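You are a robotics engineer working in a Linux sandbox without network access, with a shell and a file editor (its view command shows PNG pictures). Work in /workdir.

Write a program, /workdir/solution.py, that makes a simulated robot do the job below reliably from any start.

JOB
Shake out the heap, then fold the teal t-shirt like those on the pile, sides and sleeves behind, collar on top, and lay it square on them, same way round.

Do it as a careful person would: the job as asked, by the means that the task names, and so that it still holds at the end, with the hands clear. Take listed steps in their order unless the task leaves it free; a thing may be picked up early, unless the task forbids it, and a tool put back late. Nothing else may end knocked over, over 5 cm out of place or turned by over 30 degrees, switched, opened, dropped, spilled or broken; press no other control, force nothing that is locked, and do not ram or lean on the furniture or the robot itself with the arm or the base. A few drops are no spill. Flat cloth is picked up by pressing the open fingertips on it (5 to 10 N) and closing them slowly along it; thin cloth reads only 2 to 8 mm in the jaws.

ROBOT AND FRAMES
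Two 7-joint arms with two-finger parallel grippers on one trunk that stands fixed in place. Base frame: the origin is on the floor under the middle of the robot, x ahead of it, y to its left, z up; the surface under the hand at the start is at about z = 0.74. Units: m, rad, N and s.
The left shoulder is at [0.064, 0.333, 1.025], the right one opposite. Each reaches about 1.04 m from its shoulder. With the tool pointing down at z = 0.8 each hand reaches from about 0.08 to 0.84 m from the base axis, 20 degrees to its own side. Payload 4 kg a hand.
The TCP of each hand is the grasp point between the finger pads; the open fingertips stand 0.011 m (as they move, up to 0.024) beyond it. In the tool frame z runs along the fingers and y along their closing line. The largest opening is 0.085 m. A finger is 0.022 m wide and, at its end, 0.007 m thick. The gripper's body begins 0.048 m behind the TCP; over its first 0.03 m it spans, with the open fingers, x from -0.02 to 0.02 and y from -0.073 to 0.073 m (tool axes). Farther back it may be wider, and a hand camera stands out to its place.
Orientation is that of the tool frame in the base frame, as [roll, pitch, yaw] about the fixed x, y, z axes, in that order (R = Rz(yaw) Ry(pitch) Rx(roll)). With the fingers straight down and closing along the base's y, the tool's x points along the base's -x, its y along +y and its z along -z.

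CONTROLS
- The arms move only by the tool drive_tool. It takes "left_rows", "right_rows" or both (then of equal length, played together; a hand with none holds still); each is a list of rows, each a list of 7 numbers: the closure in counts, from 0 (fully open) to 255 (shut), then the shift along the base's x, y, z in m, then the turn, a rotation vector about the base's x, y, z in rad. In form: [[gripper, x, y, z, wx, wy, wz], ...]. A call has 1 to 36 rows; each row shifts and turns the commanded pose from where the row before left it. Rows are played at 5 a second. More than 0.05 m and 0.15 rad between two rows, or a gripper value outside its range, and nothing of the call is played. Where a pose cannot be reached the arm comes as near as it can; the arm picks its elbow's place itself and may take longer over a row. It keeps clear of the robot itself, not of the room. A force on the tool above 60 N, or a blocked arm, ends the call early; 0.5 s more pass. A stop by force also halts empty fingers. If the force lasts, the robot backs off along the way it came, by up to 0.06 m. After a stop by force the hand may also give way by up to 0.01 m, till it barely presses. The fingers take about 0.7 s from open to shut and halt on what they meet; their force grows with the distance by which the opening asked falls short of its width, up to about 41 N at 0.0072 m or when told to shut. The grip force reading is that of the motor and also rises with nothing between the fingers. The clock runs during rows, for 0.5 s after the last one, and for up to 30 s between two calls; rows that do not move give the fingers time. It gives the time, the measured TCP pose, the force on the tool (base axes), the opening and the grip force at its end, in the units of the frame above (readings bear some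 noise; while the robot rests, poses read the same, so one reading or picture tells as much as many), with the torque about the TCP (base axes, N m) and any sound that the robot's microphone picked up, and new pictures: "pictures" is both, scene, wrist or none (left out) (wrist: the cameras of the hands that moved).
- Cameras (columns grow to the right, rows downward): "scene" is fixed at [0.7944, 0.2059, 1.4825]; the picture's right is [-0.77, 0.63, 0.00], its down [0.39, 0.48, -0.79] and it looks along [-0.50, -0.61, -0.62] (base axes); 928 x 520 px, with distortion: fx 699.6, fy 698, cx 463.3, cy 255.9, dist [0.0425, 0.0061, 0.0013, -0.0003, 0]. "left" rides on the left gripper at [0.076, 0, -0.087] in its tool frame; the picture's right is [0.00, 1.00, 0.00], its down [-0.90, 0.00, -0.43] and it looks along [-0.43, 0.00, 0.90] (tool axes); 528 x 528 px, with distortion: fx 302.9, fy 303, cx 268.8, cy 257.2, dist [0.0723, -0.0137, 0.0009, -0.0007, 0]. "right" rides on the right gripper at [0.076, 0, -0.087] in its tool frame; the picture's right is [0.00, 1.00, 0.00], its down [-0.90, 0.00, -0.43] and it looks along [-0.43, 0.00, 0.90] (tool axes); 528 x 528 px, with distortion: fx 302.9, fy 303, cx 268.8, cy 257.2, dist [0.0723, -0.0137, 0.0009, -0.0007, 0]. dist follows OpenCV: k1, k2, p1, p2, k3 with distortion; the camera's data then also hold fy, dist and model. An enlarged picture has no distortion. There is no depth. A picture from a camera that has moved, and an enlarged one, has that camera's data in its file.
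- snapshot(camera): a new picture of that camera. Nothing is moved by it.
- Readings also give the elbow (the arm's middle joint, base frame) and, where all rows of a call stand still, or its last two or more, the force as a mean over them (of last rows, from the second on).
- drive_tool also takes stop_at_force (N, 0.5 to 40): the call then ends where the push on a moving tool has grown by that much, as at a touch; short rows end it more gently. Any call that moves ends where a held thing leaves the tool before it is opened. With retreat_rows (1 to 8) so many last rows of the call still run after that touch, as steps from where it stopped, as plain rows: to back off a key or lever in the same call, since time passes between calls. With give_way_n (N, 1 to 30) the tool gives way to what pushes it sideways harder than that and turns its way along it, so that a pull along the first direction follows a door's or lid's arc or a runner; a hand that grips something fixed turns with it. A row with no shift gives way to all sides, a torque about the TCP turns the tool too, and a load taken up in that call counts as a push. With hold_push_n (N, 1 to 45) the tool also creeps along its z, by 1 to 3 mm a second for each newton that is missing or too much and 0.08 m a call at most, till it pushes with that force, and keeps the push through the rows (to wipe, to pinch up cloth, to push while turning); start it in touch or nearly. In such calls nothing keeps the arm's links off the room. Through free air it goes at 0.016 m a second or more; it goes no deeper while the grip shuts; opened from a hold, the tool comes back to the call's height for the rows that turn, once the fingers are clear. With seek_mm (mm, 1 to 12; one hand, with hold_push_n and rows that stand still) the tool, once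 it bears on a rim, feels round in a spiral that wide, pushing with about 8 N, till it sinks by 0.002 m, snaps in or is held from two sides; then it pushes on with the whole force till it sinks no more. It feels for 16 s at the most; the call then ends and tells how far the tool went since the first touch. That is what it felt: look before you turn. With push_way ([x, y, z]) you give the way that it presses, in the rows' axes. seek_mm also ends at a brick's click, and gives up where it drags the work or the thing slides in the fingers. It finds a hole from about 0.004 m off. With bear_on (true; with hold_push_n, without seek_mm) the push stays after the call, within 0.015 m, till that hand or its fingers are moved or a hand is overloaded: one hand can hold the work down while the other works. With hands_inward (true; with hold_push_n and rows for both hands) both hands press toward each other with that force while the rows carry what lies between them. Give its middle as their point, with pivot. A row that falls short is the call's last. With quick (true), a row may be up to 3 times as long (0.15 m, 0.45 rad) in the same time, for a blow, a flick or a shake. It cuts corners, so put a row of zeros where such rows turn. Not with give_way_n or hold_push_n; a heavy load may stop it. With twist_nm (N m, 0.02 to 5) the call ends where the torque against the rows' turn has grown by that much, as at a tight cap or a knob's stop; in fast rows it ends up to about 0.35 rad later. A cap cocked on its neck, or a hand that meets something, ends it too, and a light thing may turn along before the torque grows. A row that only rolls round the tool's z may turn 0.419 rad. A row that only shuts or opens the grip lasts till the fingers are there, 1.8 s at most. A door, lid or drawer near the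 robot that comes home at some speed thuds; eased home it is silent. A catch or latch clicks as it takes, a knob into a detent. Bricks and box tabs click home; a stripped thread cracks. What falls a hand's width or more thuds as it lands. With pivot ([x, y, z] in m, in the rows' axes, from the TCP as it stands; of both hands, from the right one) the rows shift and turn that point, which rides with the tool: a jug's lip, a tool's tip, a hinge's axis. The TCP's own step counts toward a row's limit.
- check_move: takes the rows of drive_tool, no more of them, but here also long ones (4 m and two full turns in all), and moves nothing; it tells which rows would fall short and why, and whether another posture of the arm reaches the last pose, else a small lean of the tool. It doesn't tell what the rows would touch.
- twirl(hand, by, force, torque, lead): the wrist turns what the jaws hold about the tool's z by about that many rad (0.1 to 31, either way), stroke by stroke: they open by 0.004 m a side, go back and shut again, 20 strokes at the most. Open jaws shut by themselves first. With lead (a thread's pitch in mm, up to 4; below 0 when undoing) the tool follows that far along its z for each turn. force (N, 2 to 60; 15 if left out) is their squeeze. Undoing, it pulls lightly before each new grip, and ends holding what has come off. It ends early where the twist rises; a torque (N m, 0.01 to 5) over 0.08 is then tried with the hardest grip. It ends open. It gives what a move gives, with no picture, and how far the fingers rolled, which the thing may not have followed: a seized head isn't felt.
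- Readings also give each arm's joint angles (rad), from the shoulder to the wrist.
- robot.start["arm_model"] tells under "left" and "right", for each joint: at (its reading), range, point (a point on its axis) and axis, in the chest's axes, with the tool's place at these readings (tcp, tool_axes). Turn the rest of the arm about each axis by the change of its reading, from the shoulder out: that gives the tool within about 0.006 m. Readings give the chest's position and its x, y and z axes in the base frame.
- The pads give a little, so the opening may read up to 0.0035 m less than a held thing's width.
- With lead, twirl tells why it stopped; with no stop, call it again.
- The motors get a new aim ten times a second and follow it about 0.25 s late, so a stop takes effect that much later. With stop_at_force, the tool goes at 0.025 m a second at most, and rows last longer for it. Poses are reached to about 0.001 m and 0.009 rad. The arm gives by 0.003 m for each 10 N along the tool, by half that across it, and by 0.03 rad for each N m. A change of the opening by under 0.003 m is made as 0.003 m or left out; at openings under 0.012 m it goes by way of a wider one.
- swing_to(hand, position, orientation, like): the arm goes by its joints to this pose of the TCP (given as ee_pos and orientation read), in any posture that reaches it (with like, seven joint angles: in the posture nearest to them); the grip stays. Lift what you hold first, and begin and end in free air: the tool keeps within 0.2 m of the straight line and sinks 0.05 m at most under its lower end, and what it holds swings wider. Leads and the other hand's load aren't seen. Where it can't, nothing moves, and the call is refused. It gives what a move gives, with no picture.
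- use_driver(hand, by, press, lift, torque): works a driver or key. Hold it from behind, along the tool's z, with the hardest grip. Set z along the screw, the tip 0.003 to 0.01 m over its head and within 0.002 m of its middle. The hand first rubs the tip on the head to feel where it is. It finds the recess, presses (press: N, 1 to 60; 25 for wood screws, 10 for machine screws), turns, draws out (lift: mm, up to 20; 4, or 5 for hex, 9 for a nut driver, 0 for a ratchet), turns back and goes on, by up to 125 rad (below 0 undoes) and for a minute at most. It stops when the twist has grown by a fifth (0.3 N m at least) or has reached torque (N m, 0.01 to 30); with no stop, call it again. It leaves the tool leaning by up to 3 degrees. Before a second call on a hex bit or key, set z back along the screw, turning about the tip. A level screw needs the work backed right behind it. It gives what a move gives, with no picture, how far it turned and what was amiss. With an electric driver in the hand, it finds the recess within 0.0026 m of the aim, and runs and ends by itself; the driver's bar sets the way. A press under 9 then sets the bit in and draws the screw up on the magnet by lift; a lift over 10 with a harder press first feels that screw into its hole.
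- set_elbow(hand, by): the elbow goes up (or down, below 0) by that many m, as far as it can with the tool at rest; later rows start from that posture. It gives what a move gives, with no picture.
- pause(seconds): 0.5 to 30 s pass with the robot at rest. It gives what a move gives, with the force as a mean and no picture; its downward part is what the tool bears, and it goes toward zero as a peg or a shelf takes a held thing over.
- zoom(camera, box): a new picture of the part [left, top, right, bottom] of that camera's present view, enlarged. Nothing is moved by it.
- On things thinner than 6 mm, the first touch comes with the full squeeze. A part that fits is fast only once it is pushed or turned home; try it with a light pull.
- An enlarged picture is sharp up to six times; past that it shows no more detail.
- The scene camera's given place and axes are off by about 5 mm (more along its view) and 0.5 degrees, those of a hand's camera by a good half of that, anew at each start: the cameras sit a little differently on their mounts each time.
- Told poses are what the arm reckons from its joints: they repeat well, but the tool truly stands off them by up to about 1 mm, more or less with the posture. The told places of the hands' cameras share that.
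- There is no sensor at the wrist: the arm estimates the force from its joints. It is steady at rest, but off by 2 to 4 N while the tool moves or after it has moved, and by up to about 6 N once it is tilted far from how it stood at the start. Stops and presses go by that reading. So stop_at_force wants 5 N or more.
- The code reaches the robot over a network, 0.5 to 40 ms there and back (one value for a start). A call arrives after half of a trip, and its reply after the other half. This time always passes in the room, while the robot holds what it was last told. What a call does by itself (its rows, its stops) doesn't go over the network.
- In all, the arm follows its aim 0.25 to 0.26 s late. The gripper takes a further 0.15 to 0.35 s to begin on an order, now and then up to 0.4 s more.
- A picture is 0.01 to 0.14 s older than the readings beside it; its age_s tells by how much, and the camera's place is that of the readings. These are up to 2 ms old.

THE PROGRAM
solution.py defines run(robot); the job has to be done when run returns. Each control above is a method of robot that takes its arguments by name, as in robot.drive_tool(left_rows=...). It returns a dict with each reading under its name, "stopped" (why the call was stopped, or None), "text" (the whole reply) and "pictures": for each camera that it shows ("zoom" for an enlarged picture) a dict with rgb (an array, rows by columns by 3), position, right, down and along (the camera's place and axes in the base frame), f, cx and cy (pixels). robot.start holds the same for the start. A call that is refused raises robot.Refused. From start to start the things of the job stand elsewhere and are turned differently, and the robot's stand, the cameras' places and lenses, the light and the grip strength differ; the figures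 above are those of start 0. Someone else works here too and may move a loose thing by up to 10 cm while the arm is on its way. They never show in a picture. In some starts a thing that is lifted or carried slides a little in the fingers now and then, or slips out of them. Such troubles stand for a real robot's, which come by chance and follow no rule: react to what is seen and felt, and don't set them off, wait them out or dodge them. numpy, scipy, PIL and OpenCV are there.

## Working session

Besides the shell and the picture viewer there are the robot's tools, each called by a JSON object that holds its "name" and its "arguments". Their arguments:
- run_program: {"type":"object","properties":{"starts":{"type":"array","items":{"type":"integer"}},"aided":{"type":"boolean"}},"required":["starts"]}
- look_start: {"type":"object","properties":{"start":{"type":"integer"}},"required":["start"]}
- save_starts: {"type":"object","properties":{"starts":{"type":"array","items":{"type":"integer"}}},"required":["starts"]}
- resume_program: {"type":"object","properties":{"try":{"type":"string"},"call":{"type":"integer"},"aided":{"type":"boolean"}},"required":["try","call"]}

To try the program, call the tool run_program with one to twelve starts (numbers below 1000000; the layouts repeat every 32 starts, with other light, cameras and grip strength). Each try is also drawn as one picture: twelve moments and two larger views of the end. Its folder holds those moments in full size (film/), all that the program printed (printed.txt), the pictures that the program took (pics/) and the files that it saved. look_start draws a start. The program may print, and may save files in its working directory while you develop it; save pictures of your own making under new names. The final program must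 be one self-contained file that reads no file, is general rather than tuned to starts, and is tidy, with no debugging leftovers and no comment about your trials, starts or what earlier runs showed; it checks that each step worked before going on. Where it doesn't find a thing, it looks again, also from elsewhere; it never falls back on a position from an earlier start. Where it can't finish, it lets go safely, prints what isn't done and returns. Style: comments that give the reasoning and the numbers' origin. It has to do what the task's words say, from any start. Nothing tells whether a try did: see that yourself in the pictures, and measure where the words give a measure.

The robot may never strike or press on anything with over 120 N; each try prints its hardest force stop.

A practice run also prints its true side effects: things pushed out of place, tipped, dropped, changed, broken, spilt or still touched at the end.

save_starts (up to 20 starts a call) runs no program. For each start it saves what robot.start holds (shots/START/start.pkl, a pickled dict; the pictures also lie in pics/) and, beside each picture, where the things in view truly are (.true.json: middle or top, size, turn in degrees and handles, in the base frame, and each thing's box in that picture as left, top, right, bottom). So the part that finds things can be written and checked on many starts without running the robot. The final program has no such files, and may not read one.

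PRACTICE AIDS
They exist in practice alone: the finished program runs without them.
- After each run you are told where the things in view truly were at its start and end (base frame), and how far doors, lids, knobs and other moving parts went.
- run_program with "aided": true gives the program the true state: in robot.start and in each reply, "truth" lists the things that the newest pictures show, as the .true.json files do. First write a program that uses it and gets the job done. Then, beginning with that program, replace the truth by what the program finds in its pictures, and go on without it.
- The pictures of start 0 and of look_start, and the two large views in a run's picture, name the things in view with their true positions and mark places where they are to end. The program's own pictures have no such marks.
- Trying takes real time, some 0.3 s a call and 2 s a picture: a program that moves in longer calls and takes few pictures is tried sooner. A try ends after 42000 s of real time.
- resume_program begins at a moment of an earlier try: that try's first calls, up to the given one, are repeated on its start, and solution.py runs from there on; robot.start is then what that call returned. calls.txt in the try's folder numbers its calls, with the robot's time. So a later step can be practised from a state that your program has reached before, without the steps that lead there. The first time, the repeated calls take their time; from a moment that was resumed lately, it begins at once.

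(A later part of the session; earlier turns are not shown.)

```bash
cd /workdir; cat sim/tryit.py sim/fake.py sim/world.py sim/t10.py; cat tools/replay.py tools/film.py tools/lg.py tools/tops.py
```

```text
# usage: tryit.py [key=value ...] starts...
import sys; sys.path.insert(0,'/workdir')
from fake import *
import fold, traceback, io, contextlib, time
from multiprocessing import Pool
O=dict(c=.024,layers=1,slip=0,seed=0,init='loose',steps=5,size=200,per=7); O.update({k:(v if k=='init' else eval(v)) for k,v in(a.split('=') for a in sys.argv[1:] if '=' in a)})
def held(w): return ' '.join(f"{n[0]}{w.c.U[H.held].mean(0).round(2)}±{w.c.U[H.held].std(0).max():.2f}" for n,H in w.H.items() if len(H.held))
def job(n):
    out=f'/tmp/fake{n}'; os.makedirs(out,exist_ok=True); open(out+'/warn.txt','w'); L=O['layers']
    f=Fake(n,True,out,O['seed'],O['slip'],c=O['c'],layers=L,h=.0115 if L==1 else .013); w=f.w; rng=np.random.default_rng(n+O['seed'])
    if O['init']=='heap': f.begin(np.load(f'/workdir/sim/heap{L}_{(n+O["seed"])%(6 if L==1 else 2)}.npy')@rz(rng.uniform(0,6)).T+[f.heap[0],max(f.heap[1],w.wall+.2),0])
    elif O['init']=='loose': w.place(.6,w.wall+.36,rng.uniform(-.2,.2),rng.choice([-1,1])); w.c.X[:,1]=np.maximum(w.c.X[:,1],w.wall+.003); w.go(1.); f.begin()
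    else: w.place(max(.3,w.pile[0]-.14)+.21,max(w.wall,w.pile[1]-.7)+.34,-np.pi/2,1 if O['init']=='up' else -1); w.go(1.); f.begin()
    buf=open(out+'/log.txt','w+',1); fold.MOST_STEPS=O['steps']
    class J(fold.Job): pass
    def wrap(name,kind):
        def g(self,*a,**k):
            n0=f.n
            try: return getattr(fold.Job,name)(self,*a,**k)
            finally: print(f'  {name} calls {n0+1}-{f.n} t={w.t:.0f} cpu={time.process_time():.0f} {held(w)}'); w.shot(kind,f'{n} {name}')
        setattr(J,name,g)
    for name,kind in dict(grasp_heap='side',take_hem='side',take_sleeve='side',spread='top',take_shoulder='top',fold_across='top',fold_onto_pile='top').items(): wrap(name,kind)
    if O['init']=='loose':
        def grasp(self,hand):
            J.grasp_heap=fold.Job.grasp_heap; self.arms.pinch({'right':self.arms.facing('right',w.at(rng.uniform(-.08,.08),.48)[:2],.74)},.06)
        J.grasp_heap=grasp
    f.filming=len(sys.argv)>1 and O.get('film',0)
    with contextlib.redirect_stdout(buf):
        try: J(f).run()
        except Exception: traceback.print_exc(file=buf)
    X=(w.c.X[:,:3]-[*w.pile[:2],.783])@rz(w.pile[2]); w.shot('top',str(n))
    print(f'== {n} W{w.wall:.2f} pile {w.pile.round(2)} t={w.t:.0f} box',X.min(0).round(3),X.max(0).round(3)); buf.seek(0); print(buf.read()+'; '.join(x[5:] for x in f.warn if 'left q2' not in x),flush=True)
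    pickle.dump(w.film,open(out+'/film.pkl','wb')); return w.film
if __name__=='__main__':
    with Pool(2) as p: R=p.map(job,[int(a) for a in sys.argv[1:] if '=' not in a],1)
    z=O['size']; sheet([cv2.resize(i,(z,z),interpolation=cv2.INTER_AREA) for r in R for i in r+[0*r[0]]*(-len(r)%O['per'])],per=O['per'])
from world import *
from kin import Arm
class Refused(Exception): pass
WALL=[-0.6,-0.703,-0.54,-0.537,-0.585,-0.6,-0.545,-0.535,-0.597,-0.5,-0.497,-0.49,-0.535,-0.497,-0.6,-0.587,-0.502,-0.492,-0.6,-0.49,-0.495,-0.603,-0.593,-0.49,-0.5,-0.487,-0.54,-0.5,-0.54,-0.5,-0.492,-0.482]
NEAR=[.22,.19,.245,.19,.20,.22,.21,.24,.20,.20,.29,.19,.24,.235,.21,.20,.24,.22,.19,.22,.27,.19,.20,.2,.25,.2,.25,.2,.22,.265,.2,.2]
def seg(a,b,r):
    n=max(2,int(np.linalg.norm(b-a)/.025)); return np.c_[np.linspace(a,b,n),np.full(n,r)]
def spheres(A,q,w):
    p,R,P,_=A.fk(q,True); t=lambda *v:p+R@v
    L={'upper':seg(P[1],P[3],.05),'fore':seg(P[3],P[5],.045),'wrist':seg(P[5],t(0,0,-.1),.043),
       'cam':np.array([[*t(.082,0,-.1),.03],[*t(.058,.03,-.155),.02],[*t(.058,-.03,-.155),.02]]),
       'hand':np.array([[*t(0,g*(.031+w*.26),-.063),.02] for g in(-1,1)]),'tip':np.array([[*t(0,g*(w/2+.003),tipz(w)-.008-k),.008] for g in(-1,1) for k in(0,.025)])}
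    L['base']=seg(P[1]*[1,1,0]+[0,0,.76],P[1],.05); return L
class Fake:
    Refused=Refused
    def __init__(s,n,cloth=True,out='.',seed=0,slip=0,state=None,**k):
        st=pickle.load(open(f'/workdir/shots/{n%32}/start.pkl','rb')); s.rng=np.random.default_rng(seed+n); s.out=out; s.cloth=cloth; s.slip=slip
        T=[t for c in('left','right','scene') for t in json.load(open(f'/workdir/shots/{n%32}/pics/000_{c}.true.json'))['things']]
        f=[t for t in T if t['name'].startswith('folded') and t['centre'][2]>.77]; pile=(*f[0]['centre'][:2],np.radians(f[0]['yaw']+90)) if f else(NEAR[n%32]+.23,WALL[n%32]+.76,.05)
        s.w=w=World(WALL[n%32],NEAR[n%32],pile,**k); s.A={h:Arm(st,h) for h in w.H}; s.q={h:np.array(state[h+'_joint angles']) if state else s.A[h].at.copy() for h in w.H}; s.n=0; s.warn=[]; s.k=0
        s.cam={}; s.cmd={}; s.F={h:0. for h in w.H}; s.lag={}; s.gq={h:[] for h in w.H}
        for h,H in w.H.items():
            H.p,H.R=s.A[h].fk(s.q[h]); s.cmd[h]=(H.p.copy(),H.R.copy()); s.lag[h]=[s.cmd[h]]*2; c=st['pictures'][h]; p0,R0=s.A[h].fk(s.A[h].at)
            s.cam[h]=(dict(c,rgb=None),R0.T@(c['position']-p0),{a:R0.T@c[a] for a in('right','down','along')},s.rng.normal(0,.0017,3),Rot.from_rotvec(s.rng.normal(0,.003,3)).as_matrix())
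        s.scene=dict(st['pictures']['scene'],rgb=None); w.arms=s.arm_boxes; s.heap=[t for t in T if t['name']=='teal t-shirt'][0]['centre']
        s.st0=st
    def begin(s,X=None):
        if X is not None: c=s.w.c; c.X[:,:3]=X; c.Ve[:]=0; c.m=-1
        s.start=dict(s.reply(['left','right','scene']),arm_model=s.st0['arm_model']); return s
    def arm_boxes(s):
        L=[]
        for h,A in s.A.items():
            p,R,P,_=A.fk(s.q[h],True)
            for a,b in((P[1]*[1,1,0]+[0,0,.74],P[1]),(P[1],P[3]),(P[3],P[5]),(P[5],p-.145*R[:,2])):
                z=(b-a)/np.linalg.norm(b-a); x=np.cross(z,[.1,.9,.2]); x/=np.linalg.norm(x); L.append(((a+b)/2,np.stack([x,np.cross(z,x),z],1),[.035,.035,np.linalg.norm(b-a)/2],(235,235,235)))
        return L
    def picture(s,n):
        if n=='scene': c=dict(s.scene); c['rgb']=render.draw(c,928,520,s.w,s.w.boxes())
        else:
            c,p,ax,dp,dR=s.cam[n]; H=s.w.H[n]; c=dict(c,position=H.p+H.R@p,**{a:H.R@v for a,v in ax.items()})
            c['rgb']=render.draw(dict(c,position=H.p+H.R@(p+dp),**{a:H.R@dR@v for a,v in ax.items()}),528,528,s.w,s.w.boxes())
        return c
    def reply(s,pics=(),stop=None):
        r={'time':round(s.w.t,1),'text':'','stopped':stop,'chest position':[0,0,1.0247],'chest axes':np.eye(3).tolist(),'pictures':{n:s.picture(n) for n in pics}}
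        for h,H in s.w.H.items():
            r.update({h+'_ee_pos':H.p.round(4).tolist(),h+'_orientation':Rot.from_matrix(H.R).as_euler('xyz').tolist(),h+'_joint angles':s.q[h].round(3).tolist(),
                      h+'_width':(H.read if H.shut else round(H.w,4)),h+'_contact_force':[0,0,round(s.F[h],1)],h+'_elbow':s.A[h].fk(s.q[h],True)[2][3].tolist()})
        if getattr(s,'aided',0): r['truth']=[dict(name='teal t-shirt',own_corners=[s.w.at(*p).round(3).tolist() for p in((-.23,0),(.23,0),(.347,.47),(-.347,.47))],neck=s.w.at(0,.606).round(3).tolist(),lies_open=0,top_z=0,centre=s.w.c.X[:,:3].mean(0).tolist())]
        return r
    def note(s,t):
        t=f'call {s.n}: {t}'
        if not any(x.split('=')[0]==t.split('=')[0] for x in s.warn): s.warn.append(t); open(s.out+'/warn.txt','a').write(t+'\n')
    def check(s):
        w=s.w; S={h:spheres(s.A[h],s.q[h],w.H[h].w) for h in s.A}
        for h,L in S.items():
            if s.q[h][1]<0.03 and s.n>3: s.note(f'{h} q2 ={s.q[h][1]:.2f}')
            for k,b in L.items():
                if k=='base': continue
                sup=np.array([w.support(x) for x in b])
                for nm,d,lim in(('wall',b[:,1]-w.wall,.012),('back',w.back-b[:,0],.012),('table',b[:,2]-sup+(k=='tip'),.003),('pole',np.hypot(b[:,0]-.05,b[:,1])-.025,.02)):
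                    if (d-b[:,3]).min()<lim: s.note(f'{h} {k} {nm} ={(d-b[:,3]).min():.3f}')
        for k,a in S['left'].items():
            for j,b in S['right'].items():
                d=(np.linalg.norm(a[:,None,:3]-b[:,:3],axis=2)-a[:,3:]-b[:,3]).min()
                if d<.025: s.note(f'left {k} right {j} ={d:.3f}')
    def solve(s,h,p,R):
        q,e=s.A[h].ik(p,R,s.q[h]); dq=abs(q-s.q[h]).max(); s.q[h]=q
        if dq>.45: s.note(f'{h} joint step ={dq:.2f}')
        if e>.002: s.note(f'{h} unreachable ={e:.3f} at {p.round(2)}'); return s.A[h].fk(q)
        return p,R
    def run(s,T,to,limit=60,push=None):
        w=s.w; N=max(1,round(T/.01)); A=dict(s.cmd); rv={h:Rot.from_matrix(t[1]@A[h][1].T).as_rotvec() for h,t in to.items()}
        for k in range(1,N+1):
            P={}
            for h,H in w.H.items():
                if h in to: s.cmd[h]=(A[h][0]+(to[h][0]-A[h][0])*k/N,Rot.from_rotvec(rv[h]*k/N).as_matrix()@A[h][1] if abs(rv[h]).max()>1e-9 else A[h][1])
                x=s.cmd[h]
                for j in(0,1): y=s.lag[h][j]; x=s.lag[h][j]=(y[0]+(x[0]-y[0])*.12,y[1]+(x[1]-y[1])*.12)
                u,_,v=np.linalg.svd(x[1]); p,R=x[0].copy(),u@v; tips=[p+R@[0,g*H.w/2,tipz(H.w)] for g in(-1,1)]
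                pen=max(w.support(t)+.002-t[2]+.011*abs(R[2,0]) for t in tips); s.F[h]=max(pen,0)*3300; p[2]+=max(pen,0); P[h]=(p,R)
                if push and h in push[0] and (H.aim>=H.w or s.F[h]>push[1]):
                    d=np.array([0,0,np.clip((s.F[h]-push[1])*.002,-.016,.03)*.01]); A[h]=(A[h][0]+d,A[h][1]); s.cmd[h]=(s.cmd[h][0]+d,s.cmd[h][1]); s.lag[h]=[(a+d,b) for a,b in s.lag[h]]; s.crept[h]=s.crept[h]+d
                    if h in to: to[h]=(to[h][0]+d,to[h][1])
                while s.gq[h] and s.gq[h][0][0]<=w.t: H.aim=s.gq[h].pop(0)[1]
            if s.cloth: w.tick(P)
            else:
                w.t+=.01
                for h,H in w.H.items(): H.p,H.R=P[h]; H.w+=np.clip(H.aim-H.w,-.001,.001); H.shut=H.w<.001; H.read=.0048
            if limit<20 and len(to)==2 and all(len(H.held) for H in w.H.values()):
                a,b=(H.held for H in w.H.values()); X=w.c.X[:,:3]; U=w.c.U
                if (np.linalg.norm(X[a][:,None]-X[b],axis=2)/np.linalg.norm(U[a][:,None]-U[b],axis=2).clip(.05)).max()>1.025: s.F['left']=99
            if max(s.F.values())>limit:
                for h,H in w.H.items(): s.cmd[h]=(H.p-[0,0,min(s.F[h],4)/3300],H.R); s.lag[h]=[s.cmd[h]]*2
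                return True
    def done(s,pics,stop=None):
        if s.cloth and getattr(s,'filming',0): s.w.shot('side' if max(H.p[2]*(len(H.held)>0) for H in s.w.H.values())>1.0 else 'top',f'#{s.n}')
        return s.reply(pics,stop)
    def drive_tool(s,left_rows=None,right_rows=None,pictures='none',quick=False,stop_at_force=None,hold_push_n=None,push_way=None):
        s.n+=1; rows={h:np.array(r,float) for h,r in(('left',left_rows),('right',right_rows)) if r is not None}; m=3 if quick else 1; n=len(next(iter(rows.values()))); stop=None; w=s.w
        for r in rows.values():
            if len(r)!=n or not 1<=n<=36 or np.linalg.norm(r[:,1:4],axis=1).max()>.05*m or np.linalg.norm(r[:,4:],axis=1).max()>.42*m or r[:,0].min()<0 or r[:,0].max()>255 or not np.isfinite(r).all(): raise ValueError('bad rows')
        push=hold_push_n and(list(rows),hold_push_n); aim={h:s.cmd[h] for h in rows}; s.crept={h:np.zeros(3) for h in rows}; t0=w.t; had={h:len(H.held) for h,H in w.H.items()}
        for i in range(n):
            to={}; T=.2
            for h,r in rows.items():
                aim[h]=(aim[h][0]+r[i,1:4],Rot.from_rotvec(r[i,4:]).as_matrix()@aim[h][1]); to[h]=s.solve(h,aim[h][0]+s.crept[h],aim[h][1]); g=.085*(1-r[i,0]/255); H=w.H[h]
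                last=s.gq[h][-1][1] if s.gq[h] else H.aim
                if abs(g-last)>1e-4:
                    s.gq[h].append((w.t+.25,g))
                    if not any(x[i,1:].any() for x in rows.values()): T=max(T,.45+abs(g-H.w)/.1)
                if stop_at_force: T=max(T,np.linalg.norm(r[i,1:4])/.025)
            s.check()
            if s.run(T,to,stop_at_force or 60,push):
                stop='the force on the tool changed by as much as was asked' if stop_at_force else 'the force on the tool passed its limit at 60 N'
                if not stop_at_force: s.note('60 N stop')
                break
            for h,H in w.H.items():
                if len(H.held) and H.p[2]>.85 and s.rng.random()<s.slip: H.held=H.held[:0]; H.read=0.; stop=f'stopped in row {i} ({h} hand): the held thing left the tool'; s.note('slip')
            if stop: break
        s.run(.5,{},push=push)
        for h in rows: s.q[h]=s.A[h].ik(*s.cmd[h],s.q[h])[0]
        if w.t-t0>7 and any(had.values()): s.note(f'long call ={w.t-t0:.1f}')
        return s.done({'none':[],'scene':['scene'],'wrist':list(rows),'both':list(rows)+['scene']}[pictures],stop)
    def swing_to(s,hand,position,orientation,like=None):
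        s.n+=1; q0=s.q[hand]; q,e=s.A[hand].ik(np.array(position),Rot.from_euler('xyz',orientation).as_matrix(),q0 if like is None else like,200)
        if e>.003: s.note('swing refused'); raise Refused('no posture')
        for k in range(1,13): s.q[hand]=q0+(q-q0)*k/12; s.check(); s.run(.2,{hand:s.A[hand].fk(s.q[hand])})
        s.run(.5,{}); return s.done([])
    def pause(s,seconds): s.n+=1; s.run(seconds,{}); return s.done([])
    def snapshot(s,camera): s.n+=1; return s.reply([camera])
if __name__=='__main__':
    for run,n in(('008_start11',11),('008_start24',24),('007_start20',20)):
        f=Fake(n,False,'/tmp'); L=pickle.load(open(f'/workdir/runs/{run}/log.pkl','rb'))
        for i,(name,k,r) in enumerate(L):
            k=dict(k); k.pop('pictures',0); getattr(f,name)(**k)
            print(i+1,*[f"{np.round(r[h+'_joint angles'],2)[[0,1,2,4]]} {f.q[h][[0,1,2,4]].round(2)} |" for h in f.q],r['time'])
            for h in f.q: f.q[h]=np.array(r[h+'_joint angles']); f.cmd[h]=f.A[h].fk(f.q[h]); f.lag[h]=[f.cmd[h]]*2
        print(*f.warn,sep='\n')
import sys,os,json,pickle; sys.path[:0]=['/workdir/sim','/workdir/tools']
import numpy as np, cv2
from scipy.spatial.transform import Rotation as Rot
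from cloth import *; import render
def rz(a): return Rot.from_euler('z',a).as_matrix()
def tipz(w): return 0.011+0.013*(1-(w/0.085)**2)
class Hand:
    def __init__(s,p):
        s.p=np.array(p,float); s.R=np.diag([1.,-1,-1]); s.w=0.085; s.aim=0.085; s.held=np.zeros(0,int); s.loc=None; s.drag=None; s.read=0.; s.shut=False
def folded(U):
    u,v=U.T.copy(); z=np.zeros(len(u)); m=abs(u)>.14; u[m]=np.sign(u[m])*(.28-abs(u[m])); z[m]-=.005
    m=v<.255; v[m]=.51-v[m]; z[m]=-.015-z[m]; return np.c_[v-.438,-u,z]
class World:
    def __init__(s,wall=-0.6,near=0.22,pile=(0.44,0.13,0.),**k):
        s.c=Cloth(**k); s.wall,s.near,s.back=wall,near,near+0.8; s.pile=np.array(pile,float); s.c.lo=[-9,wall+.002,.7415]; s.c.hi=[s.back-.002,9,9]
        s.H={'left':Hand([.4,.4,1.6]),'right':Hand([.4,-.4,1.6])}; s.t=0; s.calm=0; s.film=[]; s.arms=lambda:[]; s.one_layer=False
    def support(s,p):
        l=rz(-s.pile[2])[:2,:2]@(p[:2]-s.pile[:2]); return 0.783 if abs(l[0])<.18 and abs(l[1])<.143 else 0.74
    def meshes(s):
        c=s.c; X=folded(c.U)@rz(s.pile[2]).T+[*s.pile[:2],0.783]; T=c.T[c.tl>0]
        return [(c.X[:,:3],c.U,c.T,c.tl),(X,c.U,T,np.ones(len(T)))]
    def boxes(s):
        R=rz(s.pile[2]); L=[(np.r_[s.pile[:2],.743]+R@[.005,-.008,0],R,[.185,.15,.003],(215,170,120)),(np.r_[s.pile[:2],.756]+R@[-.012,-.006,0],R,[.165,.14,.011],render.TEAL)]
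        L.append((np.array([.62,s.pile[1]+.43,.78]),rz(.5),[.08,.08,.04],(235,190,50)))
        for h in s.H.values():
            for g in(-1,1):
                L.append((h.p+h.R@[0,g*(h.w/2+.0035),tipz(h.w)-.02],h.R,[.011,.0035,.02],(50,50,50))); L.append((h.p+h.R@[0,g*(h.w/2+.016),tipz(h.w)-.062],h.R,[.014,.012,.024],(40,40,40)))
            L.append((h.p+h.R@[0,0,-.105],h.R,[.03,.04,.04],(35,35,35)))
        return L+s.arms()
    def colliders(s,vel):
        B=[box(np.r_[s.pile[:2],.74],rz(s.pile[2]),[.168,.131,.033],.013,s.c.mus),box([.62,s.pile[1]+.43,.76],np.eye(3),[.02,.02,.001],.09)]
        for n,h in s.H.items():
            for g in(-1,1):
                tz=tipz(h.w); gap=(h.p+h.R[:,2]*tz)[2]-s.support(h.p); bare=h.drag is not None and not len(h.drag[(g+1)//2][0]); tz-=-0.003 if bare else max(0,0.014-gap)+0.003
                B.append(box(h.p+h.R@[0,g*(max(h.w,.008)/2+.005),tz-.03],h.R,[.009,.0025,.03],.0045,.4,vel[n]))
            B.append(box(h.p+h.R@[0,0,-.14],h.R,[.015,.025,.075],.02,.3,vel[n]))
        return np.array(B)
    def attach(s,n,idx):
        h=s.H[n]; h.held=np.array(idx,int); h.loc=(s.c.X[h.held,:3]-h.p)@h.R; h.shut=True; h.w=h.aim=0.008
    def fingers(s,h,dt):
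        c=s.c; L=(c.X[:,:3]-h.p)@h.R; tz=tipz(h.w)
        if h.aim>h.w+1e-4 and (not h.shut or h.aim>0.012):
            h.w=min(h.aim,h.w+0.12*dt); h.held=np.zeros(0,int); h.shut=False; h.drag=None
        elif h.aim<h.w-1e-4 and not h.shut:
            if h.drag is None:
                h.drag=[]
                for g in(-1,1):
                    tip=h.p+h.R@[0,g*(h.w/2+.003),tz]; d=c.X[:,:3]-tip; a=h.R[:,1]*[1,1,0]; a/=np.linalg.norm(a)+1e-9
                    m=(abs(d@a)<.003+c.h*.45)&(abs(d@[-a[1],a[0],0])<.009+c.h*.4)&(abs(d[:,2])<.03)&(tip[2]-s.support(tip)<.009)
                    h.drag.append((np.where(m)[0],-g*a))
            mid=(abs(L[:,0])<.011+c.h*.3)&(abs(L[:,1])<h.w/2+.001)&(L[:,2]<tz+.004)&(L[:,2]>-.05); c.Ve[mid&(c.W>0),2]+=np.where(c.X[mid&(c.W>0),2]-s.support(h.p)<.012,0.15,0)*any(len(i) for i,_ in h.drag)
            h.w=max(h.aim,h.w-0.1*dt); m=(abs(L[:,0])<.011+c.h*.3)&(abs(L[:,1])<max(h.w/2,.004)+.002)&(L[:,2]<tz+.001)&(L[:,2]>-.04)
            if h.aim<.006 and h.w<=min(0.008+0.0004*m.sum()/c.layers,0.03):
                h.shut=True; h.drag=None
                if m.sum()>=2: h.held=np.where(m)[0]; h.loc=L[m]; h.read=float(np.clip(np.ceil(m.sum()/c.layers/5)*0.0024,0.0024,0.02))
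                else: h.read=0.
        else: h.drag=None
    def tick(s,poses,dt=0.01):
        c=s.c; vel={n:(poses[n][0]-h.p)/dt if n in poses else np.zeros(3) for n,h in s.H.items()}; s.t+=dt
        awake=s.calm<0.6
        for n,h in s.H.items():
            mv=n in poses and (abs(vel[n]).max()>1e-4 or abs(poses[n][1]-h.R).max()>1e-5)
            if (mv or (abs(h.aim-h.w)>1e-4 and not(h.shut and h.aim<.012))) and (len(h.held) or (abs(c.X[:,:3]-(h.p-.03*h.R[:,2]))<.075).all(1).any()): awake=True; s.calm=min(s.calm,0.3 if not len(h.held) else 0)
        if awake: B=s.colliders(vel)
        c.W[:]=1
        for n,h in s.H.items():
            if n in poses: h.p,h.R=poses[n]
            if abs(h.aim-h.w)>1e-4: s.fingers(h,dt)
            else: h.drag=None
            if len(h.held): c.W[h.held]=0; c.Ve[h.held,:3]=(h.p+h.loc@h.R.T-c.X[h.held,:3])/dt
            for i,a in h.drag or[]: c.W[i]=0; c.Ve[i,:3]=a*0.05
        if awake: c.step(dt,B); s.calm=s.calm+dt if c.M[0]<0.006 else 0
    def view(s,kind='top',n=330,txt=''):
        cam={'top':render.lookat([.58,s.wall+.48,4.7],[.58,s.wall+.48,.74],n*3.96/1.05,n,n,(1,0,0)),'side':render.lookat([1.9,s.wall-.7,1.9],[.55,s.wall+.4,1.0],n*1.75,n,n),
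             'back':render.lookat([-1.2,s.wall+.9,1.9],[.55,s.wall+.4,1.0],n*1.75,n,n)}[kind]
        im=render.draw(cam,n,n,s,s.boxes(),False); cv2.putText(im,f'{s.t:.0f} {txt}',(3,12),0,.42,(255,40,40),1); return im
    def shot(s,kind='top',txt=''): s.film.append(s.view(kind,txt=txt))
    def save(s,path='/workdir/v/a.png',per=6): sheet(s.film,path,per)
    # idealised helpers for physics studies
    def place(s,x,y,yaw,face=1):
        c=s.c; c.X[:,:3]=np.c_[c.U[:,1]-.31,-c.U[:,0]*face,.7418+(c.side*face+c.layers-1)*c.th/2]@rz(yaw).T+[x,y,0]; c.Ve[:]=0; c.m=-1; s.calm=0
        c.X[:,2]+=np.array([s.support(p)>.75 for p in c.X]).any()*.048
    def at(s,u,v): return s.c.X[s.c.idx(u,v),:3].copy()
    def go(s,T=None,v=0.25,**to):
        """to: hand=(pos, R or None)"""
        to={n:(t if isinstance(t,tuple) else(t,None)) for n,t in to.items()}; A={n:(s.H[n].p.copy(),s.H[n].R.copy()) for n in to}
        if T is None: T=max([np.linalg.norm(t[0]-A[n][0])/v for n,t in to.items()]+[.1])
        N=max(1,round(T/.01)); rv={n:np.zeros(3) if t[1] is None else Rot.from_matrix(t[1]@A[n][1].T).as_rotvec() for n,t in to.items()}
        for k in range(1,N+1): s.tick({n:(A[n][0]+(np.array(t[0])-A[n][0])*k/N,Rot.from_rotvec(rv[n]*k/N).as_matrix()@A[n][1]) for n,t in to.items()})
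    def pinch(s,w=0.05,**to):
        """to: hand=(xy, closing azimuth in deg)"""
        for n,(p,a) in to.items(): h=s.H[n]; h.w=h.aim=w; h.shut=False; h.held=np.zeros(0,int); h.R=down(a); h.p=np.r_[p[:2],max(.8,s.c.X[np.linalg.norm(s.c.X[:,:2]-p[:2],axis=1)<.05,2].max(initial=0)+.03)]
        s.go(**{n:np.r_[s.H[n].p[:2],s.support(s.H[n].p)+tipz(w)+.002] for n in to})
        for n in to: s.H[n].aim=0
        for k in range(int(w/.001)+3): s.tick({n:(np.r_[s.H[n].p[:2],s.support(s.H[n].p)+tipz(s.H[n].w)+.002],s.H[n].R) for n in to})
    def free(s,*names,w=0.04):
        for n in names: s.H[n].aim=w
        s.go(.4); s.go(**{n:s.H[n].p+[0,0,.1] for n in names})
        for n in names: s.H[n].p=np.array([0,0,9.])
        s.go(.4)
def down(a): return rz(np.radians(a-90))@np.diag([1.,-1,-1])
def sheet(L,path='/workdir/v/a.png',per=6):
    L=list(L)+[0*L[0]]*(-len(L)%per); cv2.imwrite(path,np.vstack([np.hstack(L[i:i+per]) for i in range(0,len(L),per)])[:,:,::-1])
from world import *
from multiprocessing import Pool
A=np.array
def job(a):
    c,layers,sl,extra=a; w=World(wall=-.5,pile=(.43,.2,0),c=c,layers=layers,h=.0115 if layers==1 else .013); w.pile[1]=.9
    w.place(.6,-.1,-np.pi/2,-1); w.go(.3)
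    sg=1 if w.at(.2,.02)[0]>w.at(-.2,.02)[0] else -1
    P=[w.at(sg*.21,.025),w.at(sg*sl[0],sl[1])]; d=np.linalg.norm(P[0]-P[1])+extra
    w.pinch(.045,left=(P[0],70),right=(P[1],90)); y=-.35; w.pile[1]=.2
    to=lambda x,z,**k:w.go(left=A([x,y+d,z+.022]),right=A([x,y,z+.022]),**k)
    w.pile[1]=.9; to(.8,1.1); to(.92,1.46); w.pile[1]=.2
    for z in(1.36,1.46,1.36,1.46): to(.92,z,T=.2)
    w.go(.5); w.shot('side',str(a)); w.shot('back'); print(a,'low',(1.46-w.c.X[:,2].min()).round(3),'d',d.round(3))
    to(.95,1.41); to(.75,1.24); to(.45,.95); to(.27,.81); w.shot('side')
    w.free('left','right'); w.go(.3); w.shot(); w.shot('side')
    return w.film
if __name__=='__main__':
    T=(.322,.465); M=(.295,.43)
    with Pool(2) as p: R=p.map(job,[(.018,1,T,0),(.028,1,T,0),(.022,2,T,0),(.022,1,T,.02),(.022,1,M,0),(.022,1,T,-.02)],1)
    sheet([cv2.resize(i,(300,300),interpolation=cv2.INTER_AREA) for i in sum(R,[])],per=5)
import sys,pickle,json,glob,cv2,numpy as np,os
sys.path.insert(0,'/workdir')
import fold
def picture(d,n,cam):
    f=f'{d}/pics/{n+1:03d}_{cam}'; j=json.load(open(f+'.json')); j['rgb']=cv2.imread(f+'.png')[...,::-1].copy()
    for k in('position','right','down','along'): j[k]=np.array(j[k])
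    if 'f' not in j: j['f']=j['fx']
    return j
class Run:
    def __init__(s,name):
        s.d='/workdir/runs/'+name; s.L=pickle.load(open(s.d+'/log.pkl','rb')); s.n=int(name.split('start')[-1].split('_')[0]); s.name=name
        s.st=pickle.load(open(f'/workdir/shots/{s.n%32}/start.pkl','rb'))
    def arms(s,n):
        class R: start=s.st
        A=fold.Arms(R)
        for x in s.L[:n]:
            if x[2]: A.state.update(x[2])
        return A
    def photo(s,n):
        cam=s.L[n-1][1]['camera']; return s.arms(n).photo(cam,picture(s.d,n,cam))
    def truth(s,n):
        for x in s.L[:n][::-1]:
            for t in (x[2] or {}).get('truth',[]):
                if t['name']=='teal t-shirt': return t
    def looks(s): return [i for i,x in enumerate(s.L[:-1],1) if 'take_photos' in x[3] and x[1].get('camera')=='left']
def px(p): return (int((fold.ORIGIN[1]+599*fold.CELL-p[1])/fold.CELL),int((fold.ORIGIN[0]+399*fold.CELL-p[0])/fold.CELL))
def image(view):
    im=np.clip(view.rgb,0,255).astype(np.uint8)[...,::-1]*view.known[...,None]; return np.ascontiguousarray(im[::-1,::-1])
def sheet(ims,per):
    ims=ims+[0*ims[0]]*(-len(ims)%per)
    if os.path.exists('/workdir/v/a.png'): os.remove('/workdir/v/a.png')
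    cv2.imwrite('/workdir/v/a.png',np.vstack([np.hstack(ims[i:i+per]) for i in range(0,len(ims),per)]))
# usage: film.py height width run:calls ...   calls like 12,15s,16l,17r (default camera: what exists, scene first)
import sys,cv2,numpy as np,os,pickle,glob
H=int(sys.argv[1]); W=int(sys.argv[2]); ims=[]
for a in sys.argv[3:]:
    run,calls=a.split(':'); d='/workdir/runs/'+run
    for c in calls.split(','):
        cam={'s':'scene','l':'left','r':'right'}.get(c[-1]); n=int(c.rstrip('slr'))+1
        f=[x for x in sorted(glob.glob(f'{d}/pics/{n:03d}_*.png'),reverse=True) if cam is None or cam in x]
        if not f: continue
        im=cv2.imread(f[0]); im=cv2.resize(im,(int(im.shape[1]*H/im.shape[0]),H),interpolation=cv2.INTER_AREA)
        cv2.putText(im,run.split('start')[-1]+':'+c,(3,14),0,0.5,(0,0,255),1); ims.append(im)
rows=[[]]
for im in ims:
    if sum(i.shape[1] for i in rows[-1])+im.shape[1]>W and rows[-1]: rows.append([])
    rows[-1].append(im)
rows=[np.hstack(r) for r in rows]; w=max(r.shape[1] for r in rows)
if os.path.exists('/workdir/v/a.png'): os.remove('/workdir/v/a.png')
cv2.imwrite('/workdir/v/a.png',np.vstack([np.pad(r,((0,0),(0,w-r.shape[1]),(0,0))) for r in rows]))
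# usage: lg.py run [from [to]] : compact log
import sys,pickle,re,numpy as np
d='/workdir/runs/'+sys.argv[1]; a=int(sys.argv[2]) if len(sys.argv)>2 else 1; b=int(sys.argv[3]) if len(sys.argv)>3 else 999
L=pickle.load(open(d+'/log.pkl','rb')); T=open(d+'/log.txt').read(); W={int(m[0]):m[1] for m in re.findall(r'#(\d+) .*wall=\d+\(\+(\d+)\)',T)}
X={}; n=0
for l in T.split('\n'):
    if l.startswith('#'): n=int(l.split()[0][1:])
    elif l.strip() and not l.startswith(('    l ','    r ','    T ')): X.setdefault(n,[]).append(l.strip()[:170])
t0=0
for i,(name,k,r,w) in enumerate(L,1):
    t=r.get('time',t0) if r else t0
    if a<=i<=b:
        s=f"{i} {'<'.join(w.split('<')[:3])[:34]}"
        if r and 'time' in r:
            s+=f" {t-t0:.1f}s/{W.get(i)}"
            for h in('left','right'):
                if h+'_rows' in k or r[h+'_width']<.02: s+=f" {h[0]}({','.join('%.3f'%x for x in r[h+'_ee_pos'])} w{r[h+'_width']*1000:.1f} F{r[h+'_contact_force'][2]:.0f})"
            if r['stopped']: s+=' STOP '+re.sub(r'stopped in row|the force on the tool changed by as much|; the commanded.*','',r['stopped'])[:50]
        print(s)
        for x in X.get(i,[]): print('      ',x)
    t0=t
# usage: tops.py looks|tips|both scale per run[:from-to]... : top views with true corners (red hem, blue sleeve, white neck) and next pinch points (green)
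from replay import *
mode,scale,per=sys.argv[1],float(sys.argv[2]),int(sys.argv[3]); ims=[]
for a in sys.argv[4:]:
    name,_,rg=a.partition(':'); lo,hi=map(int,(rg or '6-999').split('-')); R=Run(name); todo=[]
    if mode!='tips': todo+=[(n,[n,n+1]) for n in R.looks()]
    if mode!='looks': todo+=[(i,[i]) for i,x in enumerate(R.L,1) if x[0]=='snapshot' and 'take_photos' not in x[3] and 'grasp' not in x[3] and not(i<len(R.L) and R.L[i][0]=='snapshot')]
    for n,ns in sorted(todo):
        if not lo<=n<=hi: continue
        im=image(fold.TopView([R.photo(i) for i in ns],.745)); T=R.truth(ns[-1])
        if T and 'own_corners' in T:
            for p,c in zip(T['own_corners']+[T['neck']],[(0,0,255)]*2+[(255,0,0)]*2+[(255,255,255)]): cv2.circle(im,px(p),4,c,-1 if p[2]<.82 else 1)
        for x in R.L[ns[-1]:ns[-1]+4]:
            if x[3].startswith('press') and x[2]:
                for h in fold.HANDS:
                    if h+'_rows' in x[1]:
                        p=np.array(x[2][h+'_ee_pos']); y=fold.Rotation.from_euler('xyz',x[2][h+'_orientation']).as_matrix(); p=p+.022*y[:,2]; w=x[2][h+'_width']/2
                        cv2.line(im,px(p-w*y[:,1]),px(p+w*y[:,1]),(0,255,0),2)
                break
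        im=im[30:380,70:570]; im=cv2.resize(im,None,fx=scale,fy=scale,interpolation=cv2.INTER_AREA)
        w=[x for x in R.L[n-1][3].split('<') if x.startswith(('take_h','take_s','look','fold','surv'))]
        cv2.putText(im,f'{R.n}:{n} {w[0] if w else ""}',(3,14),0,.5,(0,0,255),1); ims.append(im)
sheet(ims,per)
```

```bash
cd /workdir; cat sim/cloth.py; cat sim/t7.py; python tools/lg.py 011_start31 | cut -c1-170 | grep '^#' | head -100
```

```text
import numpy as np, cv2
from scipy.spatial import Delaunay
from jit import *
# half outline (u right, v up from hem); flag: the edge that starts here is a seam
HALF=[((0,0),0),((.23,0),1),((.23,.385),1),((.255,.358),0),((.347,.47),1),((.222,.572),1),((.085,.605),1),((.072,.622),0),((.04,.61),0),((0,.606),0)]
def outline():
    P=[p for p,_ in HALF]; S=[s for _,s in HALF]
    return np.array(P+[(-x,y) for x,y in P[-2:0:-1]]),S[:-1]+S[-2::-1]
def mesh(h,layers):
    P,S=outline(); Bp=[];seam=[]
    for i in range(len(P)):
        a,b=P[i],P[(i+1)%len(P)]; n=max(1,round(np.linalg.norm(b-a)/h))
        for k in range(n): Bp.append(a+(b-a)*k/n); seam.append(S[i] or (k==0 and S[i-1]))
    c=(P*1000).astype(np.float32); rng=np.random.default_rng(0)
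    G=np.array([(x+h/2*(j%2),y) for j,y in enumerate(np.arange(0,.65,h*.866)) for x in np.arange(-.4,.4,h)])+rng.normal(0,h*.03,2)
    G=np.array([g for g in G if cv2.pointPolygonTest(c,tuple(g*1000),True)>h*550])
    U=np.vstack([Bp,G]); T=Delaunay(U).simplices
    T=np.array([t for t in T if cv2.pointPolygonTest(c,tuple(U[t].mean(0)*1000),True)>0.3]); nb=len(Bp)
    for _ in range(5):
        A=np.zeros_like(U);C=np.zeros(len(U))
        for a,b in((0,1),(1,2),(2,0),(1,0),(2,1),(0,2)): np.add.at(A,T[:,a],U[T[:,b]]); np.add.at(C,T[:,a],1)
        U[nb:]=(A/C[:,None])[nb:]
    side=np.zeros(len(U)); tl=np.ones(len(T))
    if layers==2:
        sh=np.zeros(len(U),bool); sh[:nb]=seam; m=np.arange(len(U)); m[~sh]=len(U)+np.arange((~sh).sum())
        side=np.r_[np.where(sh,0,1),-np.ones((~sh).sum())]; U=np.vstack([U,U[~sh]]); tl=np.r_[tl,-tl]; T=np.vstack([T,m[T]])
    return U,T.astype(np.int32),side,tl
@jit
def build(X:V,U:V,T:I,n:int,nt:int,head:I,nxt:I,Pv:I,Pt:I,Ps:D,r:float,near:float,cell:float,cap:int):
    for i in range(32768): head[i]=-1
    for i in range(n):
        p=X[i]/cell; k=(int(p.x)&31)+((int(p.y)&31)<<5)+((int(p.z)&31)<<10); nxt[i]=head[k]; head[k]=i
    m=0
    for t in range(nt):
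        ia=T[3*t]; ib=T[3*t+1]; ic=T[3*t+2]; a=X[ia]; b=X[ib]; c=X[ic]
        lo=(min(a,b,c)-r)/cell; hi=(max(a,b,c)+r)/cell; mid=(a+b+c)/3; um=(U[ia]+U[ib]+U[ic])/3
        R=sqrt(max(sq(a-mid),sq(b-mid),sq(c-mid)))+r; R=R*R; N=cross(b-a,c-a); N=N/(norm(N)+1e-12)
        ea=cross(N,b-a); ea=ea/(norm(ea)+1e-12); eb=cross(N,c-b); eb=eb/(norm(eb)+1e-12); ec=cross(N,a-c); ec=ec/(norm(ec)+1e-12)
        for z in range(int(lo.z),int(hi.z)+1):
            for y in range(int(lo.y),int(hi.y)+1):
                for x in range(int(lo.x),int(hi.x)+1):
                    i=head[(x&31)+((y&31)<<5)+((z&31)<<10)]
                    while i>=0:
                        p=X[i]
                        if sq(p-mid)<R and sq(U[i]-um)>near*near and i!=ia and i!=ib and i!=ic:
                            d=dot(p-a,N)
                            if abs(d)<r and min(dot(p-a,ea),dot(p-b,eb),dot(p-c,ec))>-0.55*r and m<cap:
                                Pv[m]=i; Pt[m]=t; Ps[m]=1.0
                                if d<0: Ps[m]=-1.0
                                m+=1
                        i=nxt[i]
    return m
@jit
def near_boxes(X:V,n:int,Bx:V,nb:int,L:I,r:float):
    m=0
    for b in range(nb):
        c=Bx[8*b]; u=Bx[8*b+1]; v=Bx[8*b+2]; w=Bx[8*b+3]; h=Bx[8*b+4]; R=norm(h)+r+Bx[8*b+6].x
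        for i in range(n):
            p=X[i]-c
            if sq(p)<R*R:
                q=max(abs(vec(dot(p,u),dot(p,v),dot(p,w)))-h,0.0)
                if norm(q)<r+Bx[8*b+6].x: L[2*m]=i; L[2*m+1]=b; m+=1
    return m
@jit
def sub(X:V,O:V,Ve:V,Ac:V,X0:V,W:D,n:int,E:I,L:D,ne:int,Q:I,K:V,nq:int,T:I,Pv:I,Pt:I,Ps:D,m:int,Bx:V,nb:int,BL:I,mb:int,
        dt:float,drag:float,soft:float,th:float,mu:float,mus:float,lo:float,hi:float,bd:float,count:int,lim:float,M:D):
    for it in range(count):
        if it%2==0:
            for i in range(n): Ac[i]=vec(0,0,0); O[i]=X[i]+bd*Ve[i]
            for q in range(nq):
                a=Q[4*q]; b=Q[4*q+1]; c=Q[4*q+2]; d=Q[4*q+3]; k=K[q]; k0=k.x; k1=k.y; k2=k.z; k3=k.w
                f=k0*O[a]+k1*O[b]+k2*O[c]+k3*O[d]
                Ac[a]-=k0*f; Ac[b]-=k1*f; Ac[c]-=k2*f; Ac[d]-=k3*f
        g=vec(0,0,-9.81*dt); dd=1-drag*dt
        for i in range(n):
            O[i]=X[i]
            if W[i]>0: X[i]+=dt*(Ve[i]*dd+g+Ac[i]*(dt*W[i]))
            else: X[i]+=dt*Ve[i]
        for e in range(ne):
            a=E[2*e]; b=E[2*e+1]; p=X[a]-X[b]; s=1-L[e]/(norm(p)+1e-9); wa=W[a]; wb=W[b]
            p=p*(max(s,max(s,-1.0)*soft)/(wa+wb+1e-9)); X[a]-=wa*p; X[b]+=wb*p
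        for j in range(m):
            i=Pv[j]; t=3*Pt[j]; a=T[t]; b=T[t+1]; c=T[t+2]; A=X[a]; u=X[b]-A; v=X[c]-A; p=X[i]-A
            N=cross(u,v); n2=sq(N)+1e-18; N1=N*(Ps[j]/sqrt(n2)); s=dot(p,N1)
            if s>th: continue
            pn=cross(N,p)/n2; wb=dot(pn,v)*-1; wc=dot(pn,u); wb=wb*-1; wc=wc*-1; wa=1-wb-wc; mn=min(wa,wb,wc)
            if mn<-0.12:
                if s<0: Ps[j]=-Ps[j]
                continue
            wa=max(wa,0); wb=max(wb,0); wc=max(wc,0); f=1/(wa+wb+wc); wa*=f; wb*=f; wc*=f
            den=W[i]+wa*wa*W[a]+wb*wb*W[b]+wc*wc*W[c]
            if den<0.05: continue
            s=min(th-s,0.0003); rel=X[i]-O[i]-wa*(A-O[a])-wb*(X[b]-O[b])-wc*(X[c]-O[c]); vn=dot(rel,N1)
            s=min(s,max(0.00004-vn,0.0)); rel-=N1*vn
            f=(N1*s-rel*min(1.0,mus*s/(norm(rel)+1e-12)))/den
            X[i]+=f*W[i]; X[a]-=f*(wa*W[a]); X[b]-=f*(wb*W[b]); X[c]-=f*(wc*W[c])
        for b in range(nb): Bx[8*b]+=Bx[8*b+5]*dt
        for j in range(mb):
            i=BL[2*j]; b=8*BL[2*j+1]
            if W[i]==0: continue
            p=X[i]-Bx[b]; u=Bx[b+1]; v=Bx[b+2]; w=Bx[b+3]; h=Bx[b+4]; l=vec(dot(p,u),dot(p,v),dot(p,w))
            o=l-max(min(l,h),-h); s=norm(o); R=Bx[b+6].x
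            if s<R:
                if s<1e-9: N1=p/(norm(p)+1e-9)
                else: N1=(o.x*u+o.y*v+o.z*w)/s
                rel=X[i]-O[i]-Bx[b+5]*dt; vn=dot(rel,N1); s=min(R-s,max(0.00006-vn,0.0)); rel-=N1*vn
                X[i]+=N1*s-rel*min(1.0,Bx[b+6].y*s/(norm(rel)+1e-12))
        far=0.0; vm=0.0
        for i in range(n):
            p=X[i]; p2=max(min(p,hi),lo); o=p2-p; s=sq(o)
            if s>0 and W[i]>0:
                rel=p2-O[i]; rel-=o*(dot(rel,o)/s); p=p2-rel*min(1.0,mu*sqrt(s)/(norm(rel)+1e-12)); X[i]=p
            Ve[i]=(p-O[i])/dt; far=max(far,sq(p-X0[i])); vm+=sq(Ve[i])
        M[0]=sqrt(vm/n)
        if far>lim*lim: return -(it+1)
    return count
def v4(a): return np.ascontiguousarray(np.pad(np.asarray(a,float),((0,0),(0,4-np.shape(a)[1]))))
class Cloth:
    def __init__(s,h=0.0115,layers=1,c=0.02,mu=0.6,mus=0.45,drag=2.5,soft=0.03,dt=0.0004):
        s.h,s.layers,s.mu,s.mus,s.drag,s.soft,s.dt=h,layers,mu,mus,drag,soft,dt
        U,T,side,s.tl=mesh(h,layers); s.U,s.T,s.n,s.side=U,np.ascontiguousarray(T),len(U),side; s.th=0.003 if layers==1 else 0.002
        s.U4=v4(np.c_[U,side*h]); ed={}
        for k,t in enumerate(T):
            for i in range(3): ed.setdefault(tuple(sorted((t[i],t[(i+1)%3]))),[]).append((t[(i+2)%3],s.tl[k]))
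        E=np.array(list(ed)); used=[set() for _ in U]; col=[]
        for a,b in E: k=min(set(range(20))-used[a]-used[b]); used[a].add(k); used[b].add(k); col.append(k)
        s.E=np.ascontiguousarray(E[np.argsort(col,kind='stable')],np.int32); s.L=np.linalg.norm(U[s.E[:,0]]-U[s.E[:,1]],axis=1)
        Q=np.array([(*e,o[0][0],o[1][0]) for e,o in ed.items() if len(o)==2 and o[0][1]==o[1][1]]); Q=Q[np.random.default_rng(0).permutation(len(Q))]
        cr=lambda a,b:abs(a[:,0]*b[:,1]-a[:,1]*b[:,0]); cot=lambda a,b:(a*b).sum(1)/cr(a,b); x0,x1,x2,x3=(U[Q[:,i]] for i in range(4))
        c01,c02,c03,c04=cot(x1-x0,x2-x0),cot(x1-x0,x3-x0),cot(x0-x1,x2-x1),cot(x0-x1,x3-x1); A=(cr(x1-x0,x2-x0)+cr(x1-x0,x3-x0))/2
        s.K=np.ascontiguousarray(np.stack([c03+c04,c01+c02,-c01-c03,-c02-c04],1)*np.sqrt(9.81*c**3/(.866*h*h)/np.maximum(A,.6*h*h))[:,None]); s.Q=np.ascontiguousarray(Q,np.int32)
        s.X=v4(np.c_[U,0.745+side*s.th/2]); s.O=s.X.copy(); s.X0=s.X.copy(); s.Ve=0*s.X; s.Ac=0*s.X; s.W=np.ones(s.n); s.M=np.zeros(1)
        s.head=np.zeros(32768,np.int32); s.nxt=np.zeros(s.n,np.int32); s.cap=120000
        s.Pv=np.zeros(s.cap,np.int32); s.Pt=s.Pv.copy(); s.Ps=np.zeros(s.cap); s.BL=np.zeros(40*s.n,np.int32); s.m=-1; s.age=0
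        s.lo=[-9,-9,0.7415]; s.hi=[9,9,9]
    def idx(s,u,v): return int(np.argmin(np.linalg.norm(s.U-[u,v],axis=1)))
    def step(s,t,Bx):
        k=round(t/s.dt); mb=near_boxes(s.X,s.n,Bx,len(Bx),s.BL,0.02)
        while k>0:
            if s.m<0: s.m=build(s.X,s.U4,s.T,s.n,len(s.T),s.head,s.nxt,s.Pv,s.Pt,s.Ps,s.th+0.004,1.25*s.h,0.016,s.cap); s.X0[:]=s.X
            r=sub(s.X,s.O,s.Ve,s.Ac,s.X0,s.W,s.n,s.E,s.L,len(s.L),s.Q,s.K,len(s.Q),s.T,s.Pv,s.Pt,s.Ps,s.m,Bx,len(Bx),s.BL,mb,s.dt,s.drag,s.soft,s.th,s.mu,s.mus,s.lo,s.hi,0.004,k,0.003,s.M)
            if r<0: s.m=-1
            k-=abs(r)
def box(c,R,half,r,mu=0.5,vel=(0,0,0)): return v4([c,R[:,0],R[:,1],R[:,2],half,vel,[r,mu,0],[0,0,0]])
from t5 import *
def crossed(c,layers,f=.25):
    w=World(wall=-.55,pile=(.43,.9,0),c=c,layers=layers,h=.0115 if layers==1 else .013); w.c.lo[1]=-9; C=w.c; u,v=C.U.T; r=.008+C.side*C.th/2
    a=np.clip((v-f)/.008+np.pi/2,0,np.pi); ex=np.maximum(abs(v-f)-.008*np.pi/2,0)
    C.X[:,:3]=np.c_[.3+ex-r*np.sin(a),-.2-u,.7415+.009-r*np.cos(a)]; C.Ve[:]=0; w.go(.8); return w
def job(a):
    c,layers,tilt=a; w=crossed(c,layers); x0=w.c.X[:,0].min(); py=.2; px=.43; F=.137
    w.pinch(.045,left=(A([x0+.018,-.2-F]),90),right=(A([x0+.322,-.2-F]),90)); w.shot('top',str(a)); print([len(h.held) for h in w.H.values()])
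    xa,xb=w.H['left'].p[0],w.H['right'].p[0]; P=lambda y,z,dx=0,t=0,**k:w.go(left=A([xa+dx,y,z+t]),right=A([xb+dx,y,z]),**k)
    for t in np.linspace(0,np.pi/2,5)[1:]: P(-.2-F+.3*(1-np.cos(t)),.77+.4*np.sin(t))
    P(0,1.36,t=tilt); w.pile[1]=py; dx=px-.186-x0; w.wall=-.3; Z=.785+.012
    P(py-.07,1.33,dx,tilt); w.go(1.); w.shot('side'); w.shot('back')
    P(py-.07,Z+.48,dx,tilt); P(py+.04,Z+.37,dx,tilt/2); P(py+.135,Z+.28,dx); w.go(.3); w.shot('side')
    P(py+.05,Z+.21,dx); P(py-F+.03,Z+.05,dx); P(py-F,Z+.02,dx)
    w.free('left','right'); w.go(.5); w.wall=py-.48; w.shot(); w.shot('side'); X=w.c.X[:,:3]-[px,py,.785]; print(a,X.min(0).round(3),X.max(0).round(3),flush=True)
    return w.film
if __name__=='__main__':
    with Pool(2) as p: R=p.map(job,[(.016,1,0),(.022,1,0),(.028,1,0),(.022,2,0)],1)
    sheet([cv2.resize(i,(280,280),interpolation=cv2.INTER_AREA) for i in sum(R,[])])
```

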